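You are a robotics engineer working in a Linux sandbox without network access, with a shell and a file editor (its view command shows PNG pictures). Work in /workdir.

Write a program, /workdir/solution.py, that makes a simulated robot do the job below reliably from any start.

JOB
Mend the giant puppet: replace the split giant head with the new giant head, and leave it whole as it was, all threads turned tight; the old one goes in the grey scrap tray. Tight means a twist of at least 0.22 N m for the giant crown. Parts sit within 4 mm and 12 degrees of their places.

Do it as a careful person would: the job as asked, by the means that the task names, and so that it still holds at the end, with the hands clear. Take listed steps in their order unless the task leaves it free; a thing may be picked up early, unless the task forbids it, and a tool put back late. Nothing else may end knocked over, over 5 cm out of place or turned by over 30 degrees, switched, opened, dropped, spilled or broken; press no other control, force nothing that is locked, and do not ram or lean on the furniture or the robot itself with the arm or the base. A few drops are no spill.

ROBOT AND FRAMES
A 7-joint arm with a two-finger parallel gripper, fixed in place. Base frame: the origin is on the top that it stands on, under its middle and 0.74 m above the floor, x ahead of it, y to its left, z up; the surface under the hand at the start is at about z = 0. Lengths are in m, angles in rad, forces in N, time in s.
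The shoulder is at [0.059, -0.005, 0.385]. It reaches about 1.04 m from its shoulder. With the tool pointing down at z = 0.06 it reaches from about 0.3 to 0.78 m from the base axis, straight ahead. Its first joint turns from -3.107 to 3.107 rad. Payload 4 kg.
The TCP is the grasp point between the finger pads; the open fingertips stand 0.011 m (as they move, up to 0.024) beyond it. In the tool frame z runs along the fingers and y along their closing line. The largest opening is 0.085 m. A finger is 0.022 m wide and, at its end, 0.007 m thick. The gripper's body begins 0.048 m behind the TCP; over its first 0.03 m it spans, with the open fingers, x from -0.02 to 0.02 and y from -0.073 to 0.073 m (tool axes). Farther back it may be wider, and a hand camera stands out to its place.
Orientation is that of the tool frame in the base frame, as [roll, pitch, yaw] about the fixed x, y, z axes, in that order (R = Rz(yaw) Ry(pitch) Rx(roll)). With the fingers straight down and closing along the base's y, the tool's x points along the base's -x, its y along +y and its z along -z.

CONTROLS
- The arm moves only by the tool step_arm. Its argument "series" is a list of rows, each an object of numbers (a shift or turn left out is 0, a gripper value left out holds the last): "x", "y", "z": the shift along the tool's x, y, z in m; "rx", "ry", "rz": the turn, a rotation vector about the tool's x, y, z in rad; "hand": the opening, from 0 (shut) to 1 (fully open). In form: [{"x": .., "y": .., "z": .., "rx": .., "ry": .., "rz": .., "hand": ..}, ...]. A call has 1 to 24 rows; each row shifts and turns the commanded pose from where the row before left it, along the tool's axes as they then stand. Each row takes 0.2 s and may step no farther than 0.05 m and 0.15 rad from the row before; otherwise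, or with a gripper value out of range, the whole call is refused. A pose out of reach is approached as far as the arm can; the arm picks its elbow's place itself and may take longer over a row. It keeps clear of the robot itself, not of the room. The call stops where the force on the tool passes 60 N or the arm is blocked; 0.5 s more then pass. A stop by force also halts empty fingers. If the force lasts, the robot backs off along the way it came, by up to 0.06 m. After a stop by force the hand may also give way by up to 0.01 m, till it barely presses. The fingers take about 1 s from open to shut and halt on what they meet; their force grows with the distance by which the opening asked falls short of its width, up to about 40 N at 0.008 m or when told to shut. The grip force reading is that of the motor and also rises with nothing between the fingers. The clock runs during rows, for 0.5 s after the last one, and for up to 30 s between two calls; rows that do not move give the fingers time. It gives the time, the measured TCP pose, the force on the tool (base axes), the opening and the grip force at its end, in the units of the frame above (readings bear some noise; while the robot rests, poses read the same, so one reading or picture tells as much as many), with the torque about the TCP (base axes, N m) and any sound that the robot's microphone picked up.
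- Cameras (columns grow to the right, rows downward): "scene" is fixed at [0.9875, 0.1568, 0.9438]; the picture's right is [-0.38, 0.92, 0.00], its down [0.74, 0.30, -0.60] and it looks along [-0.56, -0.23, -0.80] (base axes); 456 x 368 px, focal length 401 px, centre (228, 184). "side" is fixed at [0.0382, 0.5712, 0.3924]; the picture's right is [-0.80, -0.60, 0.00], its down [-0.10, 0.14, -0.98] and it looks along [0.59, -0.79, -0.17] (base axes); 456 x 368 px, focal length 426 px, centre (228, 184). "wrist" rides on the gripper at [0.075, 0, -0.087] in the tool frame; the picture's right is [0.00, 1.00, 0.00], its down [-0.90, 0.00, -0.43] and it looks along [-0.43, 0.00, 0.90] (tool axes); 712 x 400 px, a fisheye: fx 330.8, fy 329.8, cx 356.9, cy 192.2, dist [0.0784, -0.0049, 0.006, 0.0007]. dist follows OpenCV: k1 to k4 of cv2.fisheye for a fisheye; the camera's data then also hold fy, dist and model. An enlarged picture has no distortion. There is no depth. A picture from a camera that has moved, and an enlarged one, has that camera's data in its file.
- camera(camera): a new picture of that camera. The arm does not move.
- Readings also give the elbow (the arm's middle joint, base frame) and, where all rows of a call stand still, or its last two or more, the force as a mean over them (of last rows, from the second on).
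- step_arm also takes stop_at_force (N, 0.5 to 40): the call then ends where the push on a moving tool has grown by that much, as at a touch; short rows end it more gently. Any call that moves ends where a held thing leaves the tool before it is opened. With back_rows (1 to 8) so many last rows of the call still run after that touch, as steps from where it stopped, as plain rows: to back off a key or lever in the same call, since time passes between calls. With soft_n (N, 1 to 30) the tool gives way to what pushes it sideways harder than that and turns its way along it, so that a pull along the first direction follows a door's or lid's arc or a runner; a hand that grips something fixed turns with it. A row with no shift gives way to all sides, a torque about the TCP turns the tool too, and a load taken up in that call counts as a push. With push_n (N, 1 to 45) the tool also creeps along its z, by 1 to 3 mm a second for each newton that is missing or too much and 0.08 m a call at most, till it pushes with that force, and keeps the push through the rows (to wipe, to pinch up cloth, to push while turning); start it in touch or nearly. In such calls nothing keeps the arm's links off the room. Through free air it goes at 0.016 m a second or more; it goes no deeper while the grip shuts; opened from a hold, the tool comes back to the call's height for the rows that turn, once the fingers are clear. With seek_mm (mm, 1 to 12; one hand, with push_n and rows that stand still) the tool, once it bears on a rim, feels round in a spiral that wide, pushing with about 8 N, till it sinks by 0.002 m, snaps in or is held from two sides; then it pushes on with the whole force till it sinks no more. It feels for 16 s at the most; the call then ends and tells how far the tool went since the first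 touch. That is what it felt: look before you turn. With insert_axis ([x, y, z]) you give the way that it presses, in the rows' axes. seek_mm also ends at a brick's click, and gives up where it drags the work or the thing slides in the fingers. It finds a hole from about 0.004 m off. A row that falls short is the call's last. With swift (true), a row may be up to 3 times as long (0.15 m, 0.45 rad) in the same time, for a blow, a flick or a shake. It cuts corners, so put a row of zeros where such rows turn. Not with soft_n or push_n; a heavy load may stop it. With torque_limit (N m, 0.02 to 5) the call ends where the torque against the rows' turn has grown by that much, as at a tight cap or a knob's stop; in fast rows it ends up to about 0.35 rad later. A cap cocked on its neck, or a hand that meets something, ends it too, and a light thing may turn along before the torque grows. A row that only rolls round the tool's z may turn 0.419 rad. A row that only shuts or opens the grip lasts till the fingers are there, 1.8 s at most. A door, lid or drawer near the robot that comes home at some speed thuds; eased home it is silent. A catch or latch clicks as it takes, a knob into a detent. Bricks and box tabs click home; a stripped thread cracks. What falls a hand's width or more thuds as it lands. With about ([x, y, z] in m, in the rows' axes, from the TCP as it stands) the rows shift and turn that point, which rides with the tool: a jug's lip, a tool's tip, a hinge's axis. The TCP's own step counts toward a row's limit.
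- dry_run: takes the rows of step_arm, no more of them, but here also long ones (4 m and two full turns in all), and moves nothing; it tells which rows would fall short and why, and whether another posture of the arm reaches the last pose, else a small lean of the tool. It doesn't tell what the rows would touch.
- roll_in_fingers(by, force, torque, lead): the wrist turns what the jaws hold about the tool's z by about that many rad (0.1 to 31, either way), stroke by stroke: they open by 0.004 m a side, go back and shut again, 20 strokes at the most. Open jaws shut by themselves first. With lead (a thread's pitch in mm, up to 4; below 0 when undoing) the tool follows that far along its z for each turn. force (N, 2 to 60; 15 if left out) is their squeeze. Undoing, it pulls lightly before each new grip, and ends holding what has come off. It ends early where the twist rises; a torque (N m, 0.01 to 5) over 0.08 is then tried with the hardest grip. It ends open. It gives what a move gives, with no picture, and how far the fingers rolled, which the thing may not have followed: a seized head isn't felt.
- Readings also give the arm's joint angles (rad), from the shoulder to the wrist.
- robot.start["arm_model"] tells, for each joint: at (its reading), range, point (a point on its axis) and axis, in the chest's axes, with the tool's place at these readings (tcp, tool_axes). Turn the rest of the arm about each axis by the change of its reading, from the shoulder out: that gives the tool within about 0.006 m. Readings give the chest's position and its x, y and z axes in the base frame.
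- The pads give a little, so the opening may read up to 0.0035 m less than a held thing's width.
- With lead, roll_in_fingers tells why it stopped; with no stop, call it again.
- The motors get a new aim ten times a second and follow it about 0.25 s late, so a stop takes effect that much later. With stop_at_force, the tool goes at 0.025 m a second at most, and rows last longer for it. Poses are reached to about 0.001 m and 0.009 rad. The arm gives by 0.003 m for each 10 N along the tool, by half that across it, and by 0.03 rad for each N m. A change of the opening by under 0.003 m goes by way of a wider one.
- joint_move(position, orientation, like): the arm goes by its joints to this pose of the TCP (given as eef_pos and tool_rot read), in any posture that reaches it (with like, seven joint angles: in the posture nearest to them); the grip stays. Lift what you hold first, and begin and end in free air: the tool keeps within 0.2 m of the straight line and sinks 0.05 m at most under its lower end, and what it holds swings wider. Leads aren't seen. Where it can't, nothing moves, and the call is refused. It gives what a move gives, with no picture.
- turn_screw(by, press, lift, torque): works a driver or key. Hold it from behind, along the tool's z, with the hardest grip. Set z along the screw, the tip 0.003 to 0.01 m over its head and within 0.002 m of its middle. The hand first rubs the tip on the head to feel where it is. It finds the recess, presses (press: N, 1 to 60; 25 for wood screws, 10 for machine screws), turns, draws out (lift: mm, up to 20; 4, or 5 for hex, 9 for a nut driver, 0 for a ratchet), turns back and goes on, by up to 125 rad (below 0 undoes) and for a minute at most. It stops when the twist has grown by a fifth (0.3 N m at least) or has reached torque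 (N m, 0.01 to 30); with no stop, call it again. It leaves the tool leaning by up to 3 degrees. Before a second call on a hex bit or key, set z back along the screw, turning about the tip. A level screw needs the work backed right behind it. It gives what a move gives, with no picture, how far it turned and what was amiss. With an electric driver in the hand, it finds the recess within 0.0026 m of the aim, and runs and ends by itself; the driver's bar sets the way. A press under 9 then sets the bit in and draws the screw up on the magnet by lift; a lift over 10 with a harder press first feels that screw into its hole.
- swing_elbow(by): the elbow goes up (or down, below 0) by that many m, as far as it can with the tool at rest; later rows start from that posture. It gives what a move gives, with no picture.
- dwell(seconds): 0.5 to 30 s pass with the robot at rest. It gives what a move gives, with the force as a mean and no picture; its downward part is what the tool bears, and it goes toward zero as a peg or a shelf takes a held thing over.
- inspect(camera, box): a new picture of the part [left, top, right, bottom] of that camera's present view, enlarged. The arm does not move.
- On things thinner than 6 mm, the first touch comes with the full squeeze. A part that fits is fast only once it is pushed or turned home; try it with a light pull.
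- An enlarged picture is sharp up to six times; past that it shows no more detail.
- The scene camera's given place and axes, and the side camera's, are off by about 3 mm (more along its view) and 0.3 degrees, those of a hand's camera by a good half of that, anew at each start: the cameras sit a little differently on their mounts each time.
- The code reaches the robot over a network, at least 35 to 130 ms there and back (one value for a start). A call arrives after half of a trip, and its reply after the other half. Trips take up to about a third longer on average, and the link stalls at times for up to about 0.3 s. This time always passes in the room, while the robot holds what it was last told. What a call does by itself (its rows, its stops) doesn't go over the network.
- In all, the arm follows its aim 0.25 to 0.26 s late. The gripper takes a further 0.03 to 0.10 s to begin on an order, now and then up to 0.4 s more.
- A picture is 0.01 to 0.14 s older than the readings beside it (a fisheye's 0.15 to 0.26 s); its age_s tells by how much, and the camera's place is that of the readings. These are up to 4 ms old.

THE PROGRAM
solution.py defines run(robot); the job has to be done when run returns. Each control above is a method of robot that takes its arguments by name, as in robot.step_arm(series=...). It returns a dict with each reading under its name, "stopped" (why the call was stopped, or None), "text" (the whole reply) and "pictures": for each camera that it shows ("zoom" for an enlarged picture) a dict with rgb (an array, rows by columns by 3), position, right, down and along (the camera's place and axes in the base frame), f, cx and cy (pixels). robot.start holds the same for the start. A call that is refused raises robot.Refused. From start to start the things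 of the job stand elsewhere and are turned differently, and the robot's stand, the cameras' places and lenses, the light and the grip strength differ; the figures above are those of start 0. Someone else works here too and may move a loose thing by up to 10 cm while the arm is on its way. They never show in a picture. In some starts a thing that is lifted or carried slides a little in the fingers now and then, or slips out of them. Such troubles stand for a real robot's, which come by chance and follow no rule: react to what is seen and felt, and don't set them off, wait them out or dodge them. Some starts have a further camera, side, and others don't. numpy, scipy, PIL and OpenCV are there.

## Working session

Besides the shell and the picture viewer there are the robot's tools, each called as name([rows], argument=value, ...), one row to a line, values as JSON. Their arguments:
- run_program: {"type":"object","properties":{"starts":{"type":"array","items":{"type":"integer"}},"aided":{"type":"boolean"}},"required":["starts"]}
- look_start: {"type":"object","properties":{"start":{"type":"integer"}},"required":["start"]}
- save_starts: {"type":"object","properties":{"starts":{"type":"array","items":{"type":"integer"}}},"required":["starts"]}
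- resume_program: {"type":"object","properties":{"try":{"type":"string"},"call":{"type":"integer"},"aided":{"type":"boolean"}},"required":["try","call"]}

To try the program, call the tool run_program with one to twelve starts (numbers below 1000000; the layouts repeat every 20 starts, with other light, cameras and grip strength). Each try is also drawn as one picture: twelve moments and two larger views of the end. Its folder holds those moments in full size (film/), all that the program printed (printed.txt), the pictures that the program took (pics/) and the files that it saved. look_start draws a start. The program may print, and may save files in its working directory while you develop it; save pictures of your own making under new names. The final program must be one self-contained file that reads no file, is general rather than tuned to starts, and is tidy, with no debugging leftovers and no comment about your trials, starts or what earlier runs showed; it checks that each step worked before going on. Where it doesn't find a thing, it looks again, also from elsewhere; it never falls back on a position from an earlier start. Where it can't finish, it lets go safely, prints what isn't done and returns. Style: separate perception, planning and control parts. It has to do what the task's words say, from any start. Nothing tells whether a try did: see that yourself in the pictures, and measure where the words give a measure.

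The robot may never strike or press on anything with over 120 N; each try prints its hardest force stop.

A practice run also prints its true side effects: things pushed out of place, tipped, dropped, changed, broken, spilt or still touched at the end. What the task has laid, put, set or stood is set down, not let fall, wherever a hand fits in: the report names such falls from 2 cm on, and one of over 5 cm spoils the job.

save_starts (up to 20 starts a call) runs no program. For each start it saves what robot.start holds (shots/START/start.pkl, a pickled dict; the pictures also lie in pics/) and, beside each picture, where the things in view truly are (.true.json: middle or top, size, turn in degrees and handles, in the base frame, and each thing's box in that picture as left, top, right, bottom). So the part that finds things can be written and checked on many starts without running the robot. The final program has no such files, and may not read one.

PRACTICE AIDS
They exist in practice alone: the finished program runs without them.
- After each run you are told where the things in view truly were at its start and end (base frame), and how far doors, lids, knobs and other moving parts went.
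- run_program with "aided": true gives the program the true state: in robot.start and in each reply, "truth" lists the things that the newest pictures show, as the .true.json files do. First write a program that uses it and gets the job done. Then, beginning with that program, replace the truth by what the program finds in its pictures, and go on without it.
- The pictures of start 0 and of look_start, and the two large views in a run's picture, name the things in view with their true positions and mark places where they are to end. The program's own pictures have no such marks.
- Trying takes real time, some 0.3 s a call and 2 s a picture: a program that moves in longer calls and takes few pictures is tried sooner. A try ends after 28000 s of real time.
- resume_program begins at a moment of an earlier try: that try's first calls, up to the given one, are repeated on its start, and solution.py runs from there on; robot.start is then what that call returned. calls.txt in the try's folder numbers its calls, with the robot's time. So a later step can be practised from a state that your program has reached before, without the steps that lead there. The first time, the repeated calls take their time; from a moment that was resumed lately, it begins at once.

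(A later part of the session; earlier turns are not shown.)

```bash
cd /workdir; ls; ls dev; wc -l dev/main.py; sed -n 1,420p dev/main.py
```

```text
dev
pics
runs
shots
solution.py
start0
aided.py
ba.pkl
ba.py
base.py
drops.py
ds.py
ed.py
exp1.py
g1.py
geo.py
hooks.py
log.txt
lying.pkl
m.png
m2.png
main.py
mk.sh
mont.py
o1.txt
o2.txt
off.pkl
ov.py
ov_scene.png
ov_side.png
ov_wrist.png
pr.sh
see.py
t1.py
t10.py
t11.py
t12.py
t2.py
t3.py
t4.py
t5.py
t6.py
t7.py
t8.py
t9.py
tru.py
v1.py
v2.py
v3.py
v4.py
v5.py
v6.py
v7.py
wear.pkl
1557 dev/main.py
"""Mend the giant puppet: crown off, split head into the tray, new head on, crown screwed tight.

Perception fits painted shape models to pictures of the wrist camera. Planning chooses grips,
places and paths over a height map of the table. Control turns base-frame poses into arm calls.
The job at the end strings them together and checks every step.
"""
from collections import namedtuple
from contextlib import suppress
from functools import lru_cache
from itertools import islice

import cv2
import numpy as np
from scipy.spatial.transform import Rotation


class Mishap(Exception):
    """A step went wrong and is worth another try."""


class Impossible(Exception):
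    """A step can't be done as things stand."""


# ======================================================================================
# Geometry
# ======================================================================================

MM = 0.001
UP = np.array([0.0, 0.0, 1.0])


def norm(v):
    return np.linalg.norm(v, axis=-1)


def wrap(angle):
    return (angle + np.pi) % (2 * np.pi) - np.pi


def level(angle):
    return np.array([np.cos(angle), np.sin(angle), 0.0])


def bearing(v):
    return np.arctan2(v[1], v[0])


def turn(rotvec):
    return Rotation.from_rotvec(rotvec).as_matrix()


def rotvec(R):
    return Rotation.from_matrix(R).as_rotvec()


class Pose:
    """A rigid placement. Call it to map points; multiply two to chain them."""

    def __init__(self, p, R=np.eye(3)):
        self.p, self.R = np.array(p, float), R

    def __call__(self, points):
        return np.asarray(points) @ self.R.T + self.p

    def __mul__(self, other):
        return Pose(self(other.p), self.R @ other.R)

    def inverse(self):
        return Pose(-self.p @ self.R, self.R.T)

    def raised(self, dz):
        return Pose(self.p + dz * UP, self.R)

    def backed(self, distance):
        return Pose(self.p - distance * self.R[:, 2], self.R)

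    def turned(self, vector, about):
        R = turn(vector)
        return Pose(about + R @ (self.p - about), R @ self.R)

    @property
    def tilt(self):
        return np.arccos(np.clip(self.R[2, 2], -1, 1))


def hand_pose(p, yaw, lean=0.0):
    """Fingers down, the camera toward yaw; a positive lean points the fingers that way too."""
    return Pose(p, turn(yaw * UP) @ np.diag([1.0, -1.0, -1.0]) @ turn([0, lean, 0]))


def hand_yaw(hand):
    return np.arctan2(hand.R[0, 1], -hand.R[1, 1])


UPPER_ARM, FOREARM, WRIST = 0.421, 0.314, 0.3095    # shoulder to elbow to wrist joint to TCP
Posture = namedtuple('Posture', 'reach elbow bend sway')


def posture(hand, shoulder):
    """With the elbow up: the wrist's reach, the elbow's height, and the hand's angles off the forearm, down and aside."""
    wrist, z = hand.p - WRIST * hand.R[:, 2] - shoulder, hand.R[:, 2]
    reach, out = norm(wrist), level(bearing(wrist))
    corner = np.arccos(np.clip((FOREARM ** 2 + reach ** 2 - UPPER_ARM ** 2) / (2 * FOREARM * reach), -1, 1))
    pitch = np.arctan2(wrist[2], wrist @ out) - corner
    return Posture(reach, shoulder[2] + wrist[2] - FOREARM * np.sin(pitch),
                   wrap(pitch - np.arctan2(z[2], z @ out)), np.arcsin(np.clip(out[0] * z[1] - out[1] * z[0], -1, 1)))


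# ======================================================================================
# Perception: models of the things (mm; z along their axis, x toward the nose)
# ======================================================================================

TABLE, GOLD, RED, BLACK, GREEN, WHITE, BROWN, BLUE, GREY, BORE, NOTHING = range(11)

# Heights on the puppet (m): where head and crown sit, and the tips of the post and its stud.
HEAD_SEAT, CROWN_SEAT, POST_TOP, THREAD_START, STUD_TOP = 0.112, 0.184, 0.180, 0.188, 0.198
PLATE_TOP, TRAY_FLOOR = 0.019, 0.004
PITCH = 0.001


def lathe(step, profile, flutes=0, depth=0.0):
    """Rows of (point, normal, paint) on a turned surface; profile holds (radius, z, paint)."""
    pieces = []
    for (r0, z0, _), (r1, z1, paint) in zip(profile, profile[1:]):
        length = np.hypot(r1 - r0, z1 - z0)
        count = int(length / step) + 1
        grid = np.meshgrid((np.arange(count) + 0.5) / count, np.arange(0, 2 * np.pi, step / max(r0, r1)))
        t, a = (g.ravel() for g in grid)
        r = (r0 + (r1 - r0) * t) * (1 - depth * (1 - abs(np.sin(flutes * a / 2))))
        out, up, one = (z1 - z0) / length, (r0 - r1) / length, np.ones_like(a)
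        pieces.append(np.c_[r * np.cos(a), r * np.sin(a), z0 + (z1 - z0) * t,
                            out * np.cos(a), out * np.sin(a), up * one, paint * one])
    return np.vstack(pieces)


def egg(step, centre, radii, paint, pitch=0.0):
    count = int(14 * max(radii) * np.median(radii) / step ** 2) + 8
    z = 1 - (2 * np.arange(count) + 1) / count
    a = np.arange(count) * np.pi * (3 - 5 ** 0.5)
    ball = np.c_[np.sqrt(1 - z * z) * np.cos(a), np.sqrt(1 - z * z) * np.sin(a), z]
    R, normals = turn([0, np.radians(pitch), 0]), ball / radii
    return np.c_[(ball * radii) @ R.T + centre, (normals / norm(normals)[:, None]) @ R.T, np.full(count, paint)]


def block(step, corner, opposite, paint=NOTHING):
    low, high = np.minimum(corner, opposite), np.maximum(corner, opposite)
    faces = []
    for axis in range(3):
        for side, place in ((-1, low[axis]), (1, high[axis])):
            ticks = [np.linspace(a, b, int((b - a) / step) + 2) for a, b in zip(low, high)]
            ticks[axis] = [place]
            points = np.stack(np.meshgrid(*ticks), -1).reshape(-1, 3)
            faces.append(np.c_[points, np.tile(np.r_[side * np.eye(3)[axis], paint], (len(points), 1))])
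    return np.vstack(faces)


def head_surface(step):
    ring = lathe(step / 1.06, [(20.3, 57.5, GOLD), (23.1, 60, GOLD), (23.1, 61.9, GREEN), (25.8, 68.3, GOLD),
                               (24.4, 72, GOLD), (0, 72, GOLD)], flutes=16, depth=0.05)
    ring[:, :2] *= 1.055, 0.95
    parts = [ring,
             lathe(step, [(0, 0, RED), (13.6, 0, RED), (12.9, 11, RED), (13.4, 22, RED)]),  # neck
             egg(step, (0.1, 0, 43.1), (24.1, 21, 27.5), RED),                              # face
             egg(step, (8.8, 0, 27.5), (14.2, 13.5, 11.2), RED),                            # chin
             egg(step, (-7.2, 0, 44.2), (22.1, 21.4, 24.3), BLACK),                         # hair
             egg(step, (26.5, 0, 44.2), (11.5, 4.9, 4.4), RED, pitch=52),                   # nose
             egg(step, (31.9, 0, 37.8), (5.5, 5.6, 5.7), RED),
             egg(step, (21.5, 0, 27.3), (3.5, 10, 3.5), BLACK),                             # mouth
             egg(step, (24.8, 0, 27), (2, 9, 1.8), WHITE)]
    for side in (-1, 1):
        parts += [egg(step, (-3.3, 22 * side, 46.8), (7.3, 3.3, 12.2), GOLD),               # ear
                  egg(step, (18, 9.2 * side, 45.2), (5.7, 6.2, 5.7), BLACK),                # eye
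                  egg(step, (21.5, 9.8 * side, 45.2), (3, 4.2, 4), WHITE)]
    outside = np.vstack(parts)
    bore = block(step, (-6, -6, 0), (6, 6, 72), BORE) * [1, 1, 1, -1, -1, -1, 1]
    return np.vstack([outside[abs(outside[:, :2]).max(1) > 6], bore[bore[:, 5] == 0]])


def crown_surface(step):
    return lathe(step, [(3, 8, BORE), (3, 0, BORE), (20.5, 0, GOLD), (21, 5.3, GOLD), (21, 8.3, GREEN),
                        (21.7, 12.9, GOLD), (17.8, 15.9, GOLD), (17.6, 18, GOLD), (18.5, 24.2, BLACK),
                        (16.5, 28.1, BLACK), (10.5, 35.3, GOLD), (6, 39, GOLD), (6.6, 43.2, GOLD),
                        (3, 47.3, GOLD), (0, 48, GOLD)])


def body_surface(step):
    parts = [block(step, (-51.6, -61.5, 0), (51.6, 61.5, 19), BROWN),
             lathe(step, [(37, 19, BLUE), (31, 35, BLUE), (24, 55, BLUE), (24, 60, GOLD), (25, 88, BLACK),
                          (19, 102, BLACK), (20, 105, GOLD), (12, 112, GOLD), (0, 112, GOLD)]),
             block(step, (-6, -6, 112), (6, 6, 179), TABLE),
             lathe(step, [(3, 179, GOLD), (3, 198, GOLD), (0, 198, GOLD)])]
    for side in (-1, 1):
        parts += [block(step, (-11, 62 * side, 0), (11, 82 * side, 5), WHITE),
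                  egg(step, (0, 38 * side, 86), (9, 17, 10), RED)]
    return np.vstack(parts)


def puppet_surface(step):
    head, crown = head_surface(step), crown_surface(step)
    head[:, 2] += HEAD_SEAT / MM
    crown[:, 2] += CROWN_SEAT / MM
    return np.vstack([body_surface(step), head, crown])


def tray_surface(step):
    parts = [block(step, (-85, -70, 0), (85, 70, 4), GREY)]
    for side in (-1, 1):
        parts += [block(step, (-85, 63 * side, 0), (85, 70 * side, 35), GREY),
                  block(step, (78 * side, -70, 0), (85 * side, 70, 35), GREY)]
    return np.vstack(parts)


class Shape:
    """A painted surface, a ball that holds it, its telling paints and the ways it can rest."""

    def __init__(self, surface, centre, radius, paints, rests):
        self.surface, self.paints = surface, list(paints)
        self.centre, self.radius = np.array(centre) * MM, radius * MM
        self.rests = [Rotation.from_euler('ZYZ', [yaw, tilt, spin], degrees=True).as_matrix()
                      for tilt, yaws, spins in rests for yaw in yaws for spin in spins]

    @lru_cache(None)
    def cloud(self, grade):
        """Points, normals and paints, about 2 ** (grade / 2) mm apart."""
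        rows = self.surface(2 ** (grade / 2))
        return (rows[:, :3] * MM).astype(np.float32), rows[:, 3:6].astype(np.float32), rows[:, 6].astype(np.uint8)

    @property
    def points(self):
        return self.cloud(3)[0]

    def resting(self, R, place, floor):
        """The pose with these axes whose centre is over place and whose lowest point is on floor."""
        return Pose(np.r_[place[:2] - (R @ self.centre)[:2], floor - (self.points @ R[2]).min()], R)


ROUND = range(0, 360, 15)
HEAD = Shape(head_surface, (2, 0, 38), 44, (GOLD, RED), [(0, ROUND, [0]), (180, ROUND, [0]), (85, ROUND, ROUND[::2])])
CROWN = Shape(crown_surface, (0, 0, 20), 31, (GOLD,), [(0, [0], [0]), (104, ROUND, [0]), (123, ROUND, [0])])
BODY = Shape(body_surface, (0, 0, 70), 130, (BROWN,), [])
PUPPET = Shape(puppet_surface, (0, 0, 90), 145, (BROWN,), [(0, ROUND, [0])])
TRAY = Shape(tray_surface, (0, 0, 17), 112, (GREY,), [(0, range(0, 180, 10), [0])])


@lru_cache(None)
def gripper_blocks(opening):
    """Point sets in the tool frame that enclose palm and fingers at an opening (whole mm)."""
    half, tip = opening / 2, 25 - 14 * (opening / 85) ** 3
    corners = [((-20, -45, -110), (20, 45, -56))]
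    for side in (-1, 1):
        corners += [((-11.5, side * half, tip - 40), (11.5, side * (half + 9), tip)),
                    ((-9, side * (half + 4), tip - 45), (9, side * (half + 16), tip - 5)),
                    ((-18, side * (half + 3), tip - 110), (18, side * (half + 29), tip - 40))]
    return [block(9, *pair)[:, :3] * MM for pair in corners]


@lru_cache(None)
def hand_points(opening):
    """Points on the whole hand with its camera and wrist, in the tool frame."""
    housing = [block(14, (36, -18, -125), (97, 18, -84)), block(14, (36, -46, -172), (80, 46, -144)),
               block(14, (-56, -18, -126), (-30, 18, -85)),
               lathe(14, [(40, -104, NOTHING), (40, -220, NOTHING), (50, -270, NOTHING), (55, -360, NOTHING)])]
    return np.vstack(gripper_blocks(opening) + [np.vstack(housing)[:, :3] * MM])


# ======================================================================================
# Perception: pictures
# ======================================================================================

# Mean and spread of each paint's redness, blueness and lightness, relative to the table.
TONES = np.array([[(0.00, 0.00, -0.15), (0.025, 0.05, 0.40)],
                  [(0.00, -0.34, -0.40), (0.04, 0.13, 0.55)],
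                  [(0.70, 0.30, -1.00), (0.20, 0.16, 0.45)],
                  [(0.02, 0.30, -1.25), (0.05, 0.18, 0.30)],
                  [(-0.35, 0.00, -0.55), (0.14, 0.20, 0.50)],
                  [(0.00, 0.43, 0.05), (0.045, 0.10, 0.40)],
                  [(0.20, 0.24, -0.93), (0.04, 0.07, 0.30)],
                  [(-0.12, 0.75, -0.55), (0.12, 0.22, 0.45)],
                  [(-0.105, 0.40, -0.40), (0.03, 0.06, 0.40)],
                  [(0.05, -0.45, -1.45), (0.09, 0.40, 0.40)]], np.float32)

# How far a pixel of the first look also speaks for the second paint (shade, glints, patterns).
LOOKALIKES = {(BORE, GOLD): 0.5, (BORE, BLACK): 0.5, (BLACK, BORE): 0.7, (RED, BORE): 0.4, (GOLD, BORE): 0.4,
              (WHITE, BLUE): 0.7, (BLUE, GREY): 0.5, (WHITE, GREY): 0.2, (BROWN, RED): 0.3}


def tones(rgb):
    r, g, b = np.moveaxis(np.log(np.asarray(rgb, np.float32) + 6), -1, 0)
    return np.stack([r - g + 0.28 * (b - g), b - g, g], -1)


def paint_odds(tone):
    """For each pixel, how likely each paint is."""
    misfit = (((tone[..., None, :] - TONES[:, 0]) / TONES[:, 1]) ** 2).sum(-1)
    likelihood = (1 + misfit / 8) ** -5.5 / TONES[:, 1].prod(1) ** 0.7
    share = np.eye(NOTHING, dtype=np.float32)
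    for pair, amount in LOOKALIKES.items():
        share[pair] = amount
    return likelihood / likelihood.sum(-1, keepdims=True) @ share


def table_tone(rgb, earlier=None):
    """The tone of the wooden top. Its hue stays as in an earlier picture; the exposure doesn't."""
    tone = tones(cv2.resize(rgb, None, fx=0.25, fy=0.25, interpolation=cv2.INTER_AREA)).reshape(-1, 3)
    guess = np.median(tone[tone[:, 1] < np.percentile(tone[:, 1], 30)], 0) if earlier is None else earlier
    wood = np.median(tone[np.argsort(norm((tone - guess)[:, :2]))[:len(tone) // 6]], 0)
    return wood if earlier is None else np.float32([*earlier[:2], wood[2]])


class Picture:
    """Pixels and their camera, pinhole or fisheye."""

    def __init__(self, data, shift):
        self.rgb = data['rgb'].astype(np.float32)
        self.size = np.array(self.rgb.shape[1::-1])
        self.pose = Pose(data['position'] + shift, np.column_stack([data['right'], data['down'], data['along']]))
        self.f = np.array([data['f'], data.get('fy', data['f'])])
        self.centre = np.array([data['cx'], data['cy']]) - 0.5
        self.lens = [*data['dist'][::-1], 1] if data.get('model') == 'fisheye' else None

    def project(self, points):
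        q = (points - self.pose.p) @ self.pose.R
        if self.lens is None:
            return self.centre + self.f * q[..., :2] / np.maximum(q[..., 2:], 1e-6)
        r = np.maximum(norm(q[..., :2]), 1e-9)
        angle = np.arctan2(r, q[..., 2])
        return self.centre + self.f * q[..., :2] * (angle * np.polyval(self.lens, angle ** 2) / r)[..., None]

    def ray(self, pixel):
        q = (np.asarray(pixel, float) - self.centre) / self.f
        if self.lens is not None:
            angle = r = max(norm(q), 1e-9)
            for _ in range(8):
                angle = r / np.polyval(self.lens, angle ** 2)
            q = q * np.tan(angle) / r
        return self.pose.R @ np.r_[q, 1]

    def sample(self, points, f):
        """Colours toward a grid of points as a camera of focal length f would see them."""
        pixels = self.project(points).astype(np.float32)
        rgb = cv2.GaussianBlur(self.rgb, (0, 0), 0.4 * self.f[0] / f) if self.f[0] > 1.3 * f else self.rgb
        inside = ((pixels >= 0) & (pixels <= self.size - 1)).all(-1)
        return cv2.remap(rgb, pixels, None, cv2.INTER_LINEAR, borderMode=cv2.BORDER_REPLICATE), inside

    def silhouette(self, points, margin=0.0):
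        """The mask of the convex outline of some points, widened by a margin (m)."""
        mask = np.zeros(self.rgb.shape[:2], np.uint8)
        points = points[(points - self.pose.p) @ self.pose.R[:, 2] > 0]
        if len(points):
            hull = cv2.convexHull(np.rint(self.project(points)).astype(np.int32))
            cv2.fillConvexPoly(mask, hull, 1)
            cv2.polylines(mask, [hull], True, 1, 1 + int(2 * margin * self.f[0] / norm(points - self.pose.p).mean()))
        return mask > 0

    def read(self, mask, points, outside):
        """The values of a mask where the points show."""
        pixels = self.project(points).astype(np.float32)
        return cv2.remap(mask.astype(np.uint8), pixels, None, cv2.INTER_NEAREST, borderValue=outside)


class Shot:
    """A wide picture, perhaps an enlarged part of it, the table's tone and the pixels that are hidden."""

    def __init__(self, wide, table, hidden, zoom=None):
        self.wide, self.table, self.hidden, self.zoom = wide, table, hidden, zoom
        self.odds = paint_odds(tones(cv2.GaussianBlur(wide.rgb, (0, 0), 0.8)) - table)


class Window:
    """A square pinhole view of the space around a point, cut from a shot."""

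    def __init__(self, shot, target, radius, size):
        eye = shot.wide.pose
        distance = norm(target - eye.p)
        along = (target - eye.p) / distance
        right = np.cross(eye.R[:, 1], along)
        right /= norm(right)
        self.pose = Pose(eye.p, np.column_stack([right, np.cross(along, right), along]))
        self.size, self.pixel = size, 2 * radius / size
        self.f, self.middle = distance / self.pixel, (size - 1) / 2
        points = self.lift(np.dstack(np.meshgrid(range(size), range(size))), 1.0)
        self.rgb, inside = shot.wide.sample(points, self.f)
        self.valid = inside & (shot.wide.read(shot.hidden, points, 1) == 0)
        if shot.zoom:
            rgb, inside = shot.zoom.sample(points, self.f)
            if inside.any():
                self.rgb[inside] = rgb[inside] * self.rgb[inside].mean() / rgb[inside].mean()
        self.tone = tones(self.rgb) - shot.table
        self.odds = paint_odds(self.tone)

    def project(self, points):
        q = (points - self.pose.p) @ self.pose.R
        return self.middle + self.f * q[..., :2] / q[..., 2:]

    def lift(self, pixels, depth):
        flat = (pixels - self.middle) / self.f
        return self.pose(np.concatenate([flat, np.ones_like(flat[..., :1])], -1) * depth)

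    def render(self, shape, pose):
        """The paint and the depth that each pixel would show."""
        points, normals, paints = shape.cloud(int(np.floor(2 * np.log2(0.71 * self.pixel / MM))))
        seen = self.pose.inverse() * pose
        facing = np.flatnonzero(np.einsum('ij,ij->i', normals, seen.inverse().p.astype(np.float32) - points) > 0)
        q = points[facing] @ seen.R.T.astype(np.float32) + seen.p.astype(np.float32)
        u, v = np.rint(self.middle + self.f * q[:, :2] / np.maximum(q[:, 2:], 1e-3)).astype(np.int64).T
        inside = (u >= 0) & (u < self.size) & (v >= 0) & (v < self.size) & (q[:, 2] > 0)
        nearest = np.full(self.size ** 2, 900000 * 16 + NOTHING)
        np.minimum.at(nearest, (v * self.size + u)[inside], ((q[:, 2] * 1e5).astype(np.int64) * 16 + paints[facing])[inside])
        depth, paint = np.divmod(nearest.reshape(self.size, self.size), 16)
        return paint.astype(np.uint8), depth * 1e-5

    def borders(self, shape, pose):
        """Where the model's paints meet: rows of point, outward picture normal, paint within, paint without."""
        paint, depth = self.render(shape, pose)
        paint = cv2.medianBlur(paint, 3)
        rows = [np.zeros((0, 7))]
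        for k in np.unique(paint[paint != NOTHING]):
            region = (paint == k).astype(np.float32)
            soft = cv2.GaussianBlur(region, (0, 0), 1.3)
```

```bash
cd /workdir; sed -n 420,830p dev/main.py
```

```text
            soft = cv2.GaussianBlur(region, (0, 0), 1.3)
            slope = np.dstack([cv2.Sobel(soft, -1, 1, 0), cv2.Sobel(soft, -1, 0, 1)]) / 8
            v, u = np.nonzero((region > cv2.erode(region, None)) & (norm(slope) > 0.12) & (depth < 9))
            steep = norm(slope[v, u])[:, None]
            normal = -slope[v, u] / steep
            pixels = np.c_[u, v] + normal * np.clip((soft[v, u, None] - 0.5) / steep, 0, 1)
            u_out, v_out = np.clip(np.rint(pixels + 1.5 * normal), 0, self.size - 1).astype(int).T
            other, drop = paint[v_out, u_out], depth[v_out, u_out] - depth[v, u]
            pixels -= 0.3 * normal * (drop > 0.003)[:, None]    # drawn points swell an outline a little
            found = np.c_[self.lift(pixels, depth[v, u, None]), normal, np.full(len(u), k), other]
            rows.append(found[(other != k) & (drop > -0.003)])
        return np.vstack(rows)

    def evidence(self, borders, steps):
        """How well each border fits the picture at each of the steps (half pixels) along its normal."""
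        span = np.arange(steps[0] - 3, steps[-1] + 3.1, 0.5)
        pixels = (self.project(borders[:, :3])[:, None] + borders[:, None, 3:5] * span[:, None]).astype(np.float32)
        tone = cv2.remap(self.tone, pixels, None, cv2.INTER_LINEAR)
        valid = cv2.remap(self.valid.astype(np.float32), pixels, None, cv2.INTER_LINEAR) > 0.99
        u, v = np.moveaxis(np.clip(np.rint(pixels), 0, self.size - 1).astype(int), -1, 0)
        within, without = borders[:, 5:6].astype(int), borders[:, 6:7].astype(int)
        inner = self.odds[v, u, within]
        outer = np.where(without == NOTHING, 1 - inner, self.odds[v, u, without % NOTHING])

        def at(values, shift):
            return values[:, 6 + shift:6 + shift + len(steps)]

        contrast = norm((at(tone, 1) - at(tone, -1)) * (2.0, 1.5, 1.0)) ** 2
        paints = (0.1 + np.maximum(at(inner, -3), at(inner, -6))) * (0.1 + np.maximum(at(outer, 3), at(outer, 6)))
        return contrast / (contrast.max(1, keepdims=True) + 0.0025) * paints * (at(valid, -3) & at(valid, 3))


# ======================================================================================
# Perception: fitting models to pictures
# ======================================================================================

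class Match(namedtuple('Match', 'pose quality alone edges', defaults=(None, 0.0, 0.0, 0.0))):
    """A pose, how well the paints agree, how little of the like is left over around it, and how well the borders fit."""

    @property
    def score(self):
        return self.quality * self.alone * self.edges


def best_of(matches):
    return max(matches, key=lambda match: match.score, default=Match())


# How far a first guess may be off: along (m) and about (rad) the base axes.
FREE = (0.006, 0.006, 0.006, 0.15, 0.15, 0.15)
STANDING = (0.01, 0.01, 0.0005, 0.001, 0.001, 0.2)
LYING = (0.01, 0.01, 0.004, 0.15, 0.15, 0.2)
SHIFTED = (0.006, 0.006, 0.006, 0.0001, 0.0001, 0.0001)


def slack_at_rest(pose):
    return STANDING if abs(pose.R[2, 2]) > 0.998 else LYING


def refine(window, shape, pose, slack, reach):
    """Moves a pose till the model's borders lie on those of the picture, from up to reach pixels away."""
    start, prior = pose, np.diag(1 / np.square(slack))
    steps = np.arange(-reach, reach + 0.1, 0.5)
    for blur in np.maximum(reach * 0.6 * 0.55 ** np.arange(3), 1.2):
        centre, borders = pose(shape.centre), window.borders(shape, pose)
        if not len(borders):
            break
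        evidence = window.evidence(borders, steps)
        q, normal = (borders[:, :3] - window.pose.p) @ window.pose.R, borders[:, 3:5]
        pull = (np.c_[normal, -(normal * q[:, :2]).sum(1) / q[:, 2]] * window.f / q[:, 2:]) @ window.pose.R.T
        J = np.c_[pull, np.cross(borders[:, :3] - centre, pull)]
        so_far, change = np.r_[centre - start(shape.centre), rotvec(pose.R @ start.R.T)], np.zeros(6)
        for sigma in np.geomspace(blur, max(blur / 2.5, 0.8), 12):
            near = evidence * np.exp(-0.5 * ((steps - (J @ change)[:, None]) / sigma) ** 2)
            mass = near.sum(1) + 1e-9
            weight = mass / (mass + 0.3) / (4 * sigma ** 2 + 16)
            change = np.linalg.solve(J.T @ (J * weight[:, None]) + prior, J.T @ (weight * (near @ steps) / mass) - prior @ so_far)
        pose = pose.turned(change[3:], centre)
        pose.p += change[:3]
    return pose


def rim(paint):
    body = (paint != NOTHING).astype(np.uint8)
    return cv2.dilate(body, np.ones((7, 7))) > cv2.dilate(body, np.ones((3, 3)))


def judge(window, shape, pose):
    paint, _ = window.render(shape, pose)
    around, borders = rim(paint) & window.valid, window.borders(shape, pose)
    if (window.valid & (paint != NOTHING)).sum() < 0.35 * (paint != NOTHING).sum() or not (around.any() and len(borders)):
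        return Match(pose)
    logs, weights = [np.log(0.01)], [1e-6]
    for k in np.unique(paint[paint != NOTHING]):
        core = (cv2.erode((paint == k).astype(np.uint8), None) > 0) & window.valid
        if core.any():
            logs.append(np.log(0.02 + window.odds[core, k].mean()))
            weights.append(core.sum() ** 0.7)
    alone = 1 - min(window.odds[around][:, list({GOLD, RED, *shape.paints})].sum(-1).mean(), 1)
    evidence = window.evidence(borders, np.arange(-4, 4.1, 0.5))
    edges = evidence[:, 6:11].max(1).sum() / (1 + (evidence.max(1) > 0).sum())
    return Match(pose, np.exp(np.average(logs, weights=weights)), alone, edges)


def track(shot, shape, guess, slack, fine=True):
    """The match of a shape that is within about a centimetre of a guess."""
    window = Window(shot, guess(shape.centre), 1.35 * shape.radius, 100)
    pose = refine(window, shape, guess, slack, 8)
    if fine:
        close = Window(shot, pose(shape.centre), 1.2 * shape.radius, min(int(2.4 * shape.radius / 0.000501), 240))
        pose = refine(close, shape, pose, slack, 5)
    return judge(window, shape, pose)


def search(shot, shape, place, floor, rests=None, last=None):
    """The best match of a shape that rests on floor within about its radius of place: in any way, or as last seen."""
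    target = np.r_[place[:2], floor + shape.centre[2]]
    window, pad = Window(shot, target, 1.9 * shape.radius, 72), 14
    gain = [(2 * window.odds[..., k] - 0.8) * window.valid for k in range(NOTHING)]
    stray = window.odds[..., list({GOLD, RED, *shape.paints})].sum(-1) * window.valid
    guesses = []
    for R in rests or shape.rests:
        pose = shape.resting(R, target, floor)
        paint = window.render(shape, pose)[0][pad:-pad, pad:-pad]
        score = -cv2.matchTemplate(stray, rim(paint).astype(np.float32), cv2.TM_CCORR)
        for k in np.unique(paint[paint != NOTHING]):
            score += cv2.matchTemplate(gain[k], (paint == k).astype(np.float32), cv2.TM_CCORR)
        _, best, _, corner = cv2.minMaxLoc(score)
        centre, eye = pose(shape.centre), window.pose.p
        ray = window.lift(window.project(centre) + np.subtract(corner, pad), 1.0) - eye
        guesses.append((best, Pose(pose.p + eye + ray * (centre[2] - eye[2]) / ray[2] - centre, R)))
    guesses.sort(key=lambda guess: -guess[0])
    poses = [pose for score, pose in guesses[:4] if score > 0] + ([last] if last else [])
    return best_of(track(shot, shape, pose, slack_at_rest(pose), fine=False) for pose in poses)


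def track_held(shot, shape, guess, hand):
    """The match of a part that may have slid and turned between the pads."""
    x, y, z = hand.R.T
    nearer = Pose(guess.p - 0.008 * z + 0.006 * x, guess.R)     # a fit shrinks more readily than it grows
    starts = [guess, nearer] + [Pose(nearer.p + 0.01 * way, guess.R) for way in (x, -x, z, -z)]
    starts += [nearer.turned(0.25 * way, hand.p) for way in (y, -y)]
    return track(shot, shape, best_of(track(shot, shape, start, FREE, fine=False) for start in starts).pose, FREE)


def is_chipped(shot, pose):
    """Whether pale wood shows through the paint of a head that is seen from the side."""
    window = Window(shot, pose(HEAD.centre), 1.2 * HEAD.radius, 160)
    paint = cv2.medianBlur(window.render(HEAD, pose)[0], 3)
    core = (cv2.erode(np.isin(paint, (RED, BLACK)).astype(np.uint8), np.ones((7, 7))) > 0) & window.valid
    if not core.any():
        return False
    red, blue, light = np.moveaxis(window.tone, -1, 0)
    pale = (red > 0) & (red < 0.3) & (blue > 0.15) & (blue < 0.42) & (light > np.median(light[core]) + 0.3)
    return cv2.morphologyEx(pale.astype(np.uint8), cv2.MORPH_OPEN, np.ones((3, 3)))[core].mean() > 0.025


def patches(shot, shape):
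    """Rough places on the table where the picture shows about enough of a shape's paints."""
    picture = shot.wide
    mask = ((shot.odds[..., shape.paints].sum(-1) > 0.6) & ~shot.hidden).astype(np.uint8)
    mask = cv2.morphologyEx(cv2.morphologyEx(mask, cv2.MORPH_OPEN, np.ones((2, 2))), cv2.MORPH_CLOSE, np.ones((7, 7)))
    _, _, stats, middles = cv2.connectedComponentsWithStats(mask)
    places = []
    for area, middle in sorted(zip(stats[1:, cv2.CC_STAT_AREA], middles[1:]), key=lambda patch: -patch[0]):
        ray = picture.ray(middle)
        if ray[2] > -0.3 * norm(ray):
            continue
        place = picture.pose.p + ray * (0.03 - picture.pose.p[2]) / ray[2]
        share = area * (norm(place - picture.pose.p) / picture.f[0] / shape.radius) ** 2
        if 0.05 < share < 6 and all(norm(place - other) > 0.5 * shape.radius for other in places):
            window = Window(shot, place, 1.6 * shape.radius, 24)
            around = window.valid & (np.hypot(*(np.indices(window.valid.shape) - window.middle)) > 9)
            if around.any() and window.odds[around][:, [TABLE, GREY, BROWN]].sum(-1).mean() > 0.5:
                places.append(place)
    return places


class Camera:
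    """The wrist camera, with what has been learnt about its colour cast and its place on the hand."""

    def __init__(self, robot, arm):
        self.robot, self.arm = robot, arm
        self.table, self.offset = None, np.zeros(3)

    def shoot(self, covers=(), target=None, radius=0.0):
        """A shot, enlarged around target; the gripper and the given point sets count as hiding what is behind."""
        self.arm.rest()
        hand = self.arm.pose
        data = self.robot.camera(camera='wrist')['pictures']['wrist']
        wide, zoom = Picture(data, hand.R @ self.offset), None
        self.table = table_tone(data['rgb'], self.table)
        hidden = np.any([wide.silhouette(hand(points), 0.0005) for points in gripper_blocks(round(self.arm.width / MM))]
                        + [wide.silhouette(points, 0.004) for points in covers], 0)
        if target is not None:
            middle, half = wide.project(target), wide.f[0] * radius / norm(target - wide.pose.p)
            low, high = np.clip([middle - half, middle + half], 0, wide.size).astype(int)
            if (high - low).min() > 12:
                data = self.robot.inspect(camera='wrist', box=[*low.tolist(), *high.tolist()])['pictures']['zoom']
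                zoom = Picture(data, hand.R @ self.offset)
        return Shot(wide, self.table, hidden, zoom)

    def calibrate(self, sightings, height):
        """Learns the camera's offset from (hand, seen place) pairs of one point of known height; returns the point."""
        A = np.vstack([np.c_[np.eye(3)[:, :2], -hand.R] for hand, _ in sightings])
        b = np.concatenate([place - height * UP for _, place in sightings])
        solution = np.linalg.lstsq(A, b, rcond=None)[0]
        if abs(A @ solution - b).max() > 0.003 or norm(solution[2:]) > 0.015:
            raise Mishap('the views of the crown disagree')
        self.offset = self.offset + solution[2:]
        return np.r_[solution[:2], height]


class Thing:
    """One thing of the job and where it was last seen (None while that isn't known)."""

    def __init__(self, name, shape):
        self.name, self.shape, self.pose = name, shape, None

    @property
    def centre(self):
        return self.pose(self.shape.centre)

    @property
    def points(self):
        return self.pose(self.shape.points)


class Ground:
    """A height map of what else stands about: space is free where the table was seen through it."""

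    CELL, CORNER, CELLS = 0.005, np.array([-0.3, -0.9]), (280, 360)
    TALL, SMALL = 0.3, 0.06

    def __init__(self):
        self.places = np.dstack([np.moveaxis(np.indices(self.CELLS), 0, -1) * self.CELL + self.CORNER, np.zeros(self.CELLS)])
        self.height = np.full(self.CELLS, np.nan, np.float32)

    def cells(self, points):
        index = np.rint((points[..., :2] - self.CORNER) / self.CELL).astype(int)
        return tuple(np.moveaxis(np.clip(index, 0, np.subtract(self.CELLS, 1)), -1, 0))

    def update(self, shot, known):
        """Takes in a shot; the known point sets are no part of the map."""
        clear, taken, unseen = range(3)
        state = cv2.morphologyEx((shot.odds[..., TABLE] < 0.4).astype(np.uint8), cv2.MORPH_OPEN, np.ones((6, 6)))
        for points in known:
            state[shot.wide.silhouette(points, 0.008)] = clear
        state[cv2.dilate(shot.hidden.astype(np.uint8), np.ones((13, 13))) > 0] = unseen
        ceiling = np.full(self.CELLS, self.TALL, np.float32)
        for z in np.linspace(0.24, 0, 13):
            if z < shot.wide.pose.p[2] - 0.05:
                ceiling[shot.wide.read(state, self.places + z * UP, unseen) == clear] = z
        ground = shot.wide.read(state, self.places, unseen)
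        height = np.where(np.isnan(self.height) & (ground == unseen), np.nan, np.fmin(self.height, ceiling))
        self.height = np.where(ground == taken, np.maximum(height, np.minimum(ceiling, self.SMALL)), height)

    def relief(self, things, margin):
        """The map with the given things drawn in, everything widened by a margin."""
        height = np.nan_to_num(self.height, nan=self.SMALL)
        for thing in things:
            height[self.cells(thing.points)] = 0
        for thing in things:
            np.maximum.at(height, self.cells(thing.points), thing.points[:, 2])
        return cv2.dilate(height, cv2.getStructuringElement(cv2.MORPH_ELLIPSE, (2 * round(margin / self.CELL) + 1,) * 2))

    def clearance(self, relief, points):
        return (points[:, 2] - relief[self.cells(points)]).min()

    def room(self, things):
        """For each cell, how far the bare table reaches around it."""
        return cv2.distanceTransform((self.relief(things, 0) < 0.002).astype(np.uint8), cv2.DIST_L2, 5) * self.CELL


# ======================================================================================
# Planning
# ======================================================================================

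HOVER = 0.07                                # the hand looks from this far before it closes in
OPENING = {HEAD: 0.078, CROWN: 0.068}       # with room on both sides of the part
CROWN_GRIP = 0.0245                         # the TCP over the foot of a standing crown
MAX_LEAN = 1.25
TWELVE = np.arange(12) * np.pi / 6


def standing(pose):
    return pose.tilt < 0.35


def upside_down(pose):
    return pose.tilt > np.pi - 0.35


def grips(thing, heading):
    """Ways to take a part, as (cost, hand pose). The closing line is level and crosses the part's axis."""
    pose, is_head = thing.pose, thing.shape is HEAD
    leans, ways = np.arange(-6, 9) * 0.15, []
    if standing(pose):
        leans = np.arange(-4, 5) * 0.15
        for k, angle in enumerate(TWELVE):
            if not is_head:
                ways.append((0, heading + angle, CROWN_GRIP, 0))
            elif k % 6 == 0:                                                # over the ears
                ways.append((0, bearing(pose.R[:, 0]) + angle, 0.060, 0))
            else:                                                           # by the ring, clear of the nose
                ways.append((1, bearing(pose.R[:, 0]) + angle, 0.075, 0))
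    elif upside_down(pose):                                                 # by the neck
        ways = [(0, heading + angle, 0.010, 0.010) for angle in TWELVE]
    else:                                                                   # lying, by the ring or the band
        ways = [(30 * back, bearing(pose.R[:, 2]) + side, 0.066 if is_head else 0.016, back)
                for side in (0, np.pi) for back in (0.004, 0.008, 0.012)]
    return [(cost, hand_pose(pose([0, 0, height]), yaw, lean).backed(back))
            for cost, yaw, height, back in ways for lean in leans]


def tipped(R, tilt):
    """These axes with z brought to the given tilt by the shortest way."""
    hinge = level(bearing(R[:, 2]) + np.pi / 2)
    return turn(hinge * (tilt - Pose(np.zeros(3), R).tilt)) @ R


class Planner:
    """Chooses grips, places and paths that are in reach and clear of everything known."""

    def __init__(self, arm, ground, things):
        self.arm, self.ground, self.things = arm, ground, things

    def others(self, thing):
        return [other for other in self.things if other is not thing and other.pose]

    def heading(self, p):
        return bearing(p - self.arm.shoulder)

    def twist(self, hand):
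        """How far the hand is turned from facing away from the base."""
        return wrap(hand_yaw(hand) - self.heading(hand.p))

    def strain(self, hand):
        """How awkward a pose and the look from behind it are for the arm; infinite if out of reach."""
        arm = posture(hand, self.arm.shoulder)
        near, far = sorted((arm.reach, norm(hand.backed(WRIST + HOVER).p - self.arm.shoulder)))
        twist, lean = abs(self.twist(hand)), np.pi - hand.tilt
        if twist > 2.25 or lean > MAX_LEAN or near < 0.255 or far > 0.715 or np.cos(arm.bend) * np.cos(arm.sway) < np.cos(1.95):
            return np.inf
        overbent = max(0.2 - arm.bend, 0)   # past the forearm's line the arm swings its elbow out
        return 0.15 * twist ** 2 + 1.5 * lean ** 2 + 5 * lean * overbent + 20 * max(0.29 - near, far - 0.68, 0)

    def is_clear(self, hand, shape, relief):
        """Whether the hand has room at this pose, open and shut, and on its way in."""
        wide, shut = hand_points(round(OPENING[shape] / MM)), hand_points(round(OPENING[shape] / MM) - 26)
        forearm = hand([0, 0, -WRIST]) + [0.13 * level(a) for a in range(7)]
        points = np.vstack([hand(shut), forearm] + [hand.backed(HOVER * k / 3)(wide) for k in range(4)])
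        return self.ground.clearance(relief, points) > 0.0005

    def choose(self, thing, targets, hands, max_lean=MAX_LEAN):
        """The easiest (hand, target) among (cost, hand) that take the thing as it stands and (cost, target)."""
        tight, roomy = (self.ground.relief(self.others(thing), margin) for margin in (0.005, 0.02))
        ups, options = np.array([target.R[2] for _, target in targets]).reshape(-1, 3), []
        for cost, hand in hands:
            cost += self.strain(hand)
            if cost < np.inf and self.is_clear(hand, thing.shape, tight):
                cost += 0.5 * (not self.is_clear(hand, thing.shape, roomy))
                grip = thing.pose.inverse() * hand
                for k in np.flatnonzero(-ups @ grip.R[:, 2] > np.cos(max_lean)):
                    extra, target = targets[k]
                    end = target * grip
                    options.append((cost + extra + self.strain(end), hand, target, end))
        refusals = {}
        for cost, hand, target, end in sorted(options, key=lambda option: option[0]):
            if cost == np.inf or sum(refusals.values()) > 40:
                break
            if refusals.get(hand, 0) < 3 and self.is_clear(end.raised(0.002), thing.shape, tight) and self.is_smooth(hand, end):
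                if self.can_reach(hand.backed(HOVER), hand, end.raised(0.02), end, end.backed(HOVER)):
                    return hand, target
                refusals[hand] = refusals.get(hand, 0) + 1
        return None, None

    def place(self, thing, hold, targets):
        """The easiest of (cost, target) for a held thing. If it has slid, the fingers may land a little before it."""
        relief = self.ground.relief(self.others(thing), 0.005)
        ends = [(cost, target, target * hold.inverse()) for cost, target in targets]
        options = sorted(((cost + self.strain(end), target, end) for cost, target, end in ends), key=lambda option: option[0])
        for gap in (0.002, 0.008, 0.015):
            clear = (option for option in options if option[0] < np.inf and self.is_clear(option[2].raised(gap), thing.shape, relief))
            for _, target, end in islice(clear, 12):
                if self.can_reach(end.raised(0.02), end, end.backed(HOVER)):
                    return target
        return None

    def is_smooth(self, start, goal):
        """Whether the wrist is no more overbent on the way than at its ends."""
        bends = [posture(pose, self.arm.shoulder).bend for pose in self.sweep(start, goal, 7)]
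        return min(bends) > min(bends[0], bends[-1], 0.1) - 0.15

    def can_reach(self, *stops):
        """Whether the arm gets through these poses in turn, from where it is."""
        legs = zip((self.arm.aim,) + stops, stops)
        return self.arm.can_follow([pose for a, b in legs for pose in self.sweep(a, b, 10 if norm(a.p - b.p) > 0.1 or norm(rotvec(a.R.T @ b.R)) > 0.3 else 2)[1:]])

    def table_places(self, thing, near):
        """Poses on free parts of the table as (cost, pose): standing if possible, else handy for that."""
        room = self.ground.room(self.others(thing))[::8, ::8].ravel()
        spots = self.ground.places[::8, ::8].reshape(-1, 3)
        radius = norm((spots - self.arm.shoulder)[:, :2])
        costs = 4 * norm((spots - near)[:, :2]) + 30 * np.maximum(0.1 - room, 0)
        usable = np.flatnonzero((room > 0.06) & (radius > 0.33) & (radius < 0.64))
        chosen = []
        for k in usable[np.argsort(costs[usable])]:
            if all(norm(spots[k] - spots[other]) > 0.05 for other in chosen):
                chosen.append(k)
        R, stances = thing.pose.R, []
```

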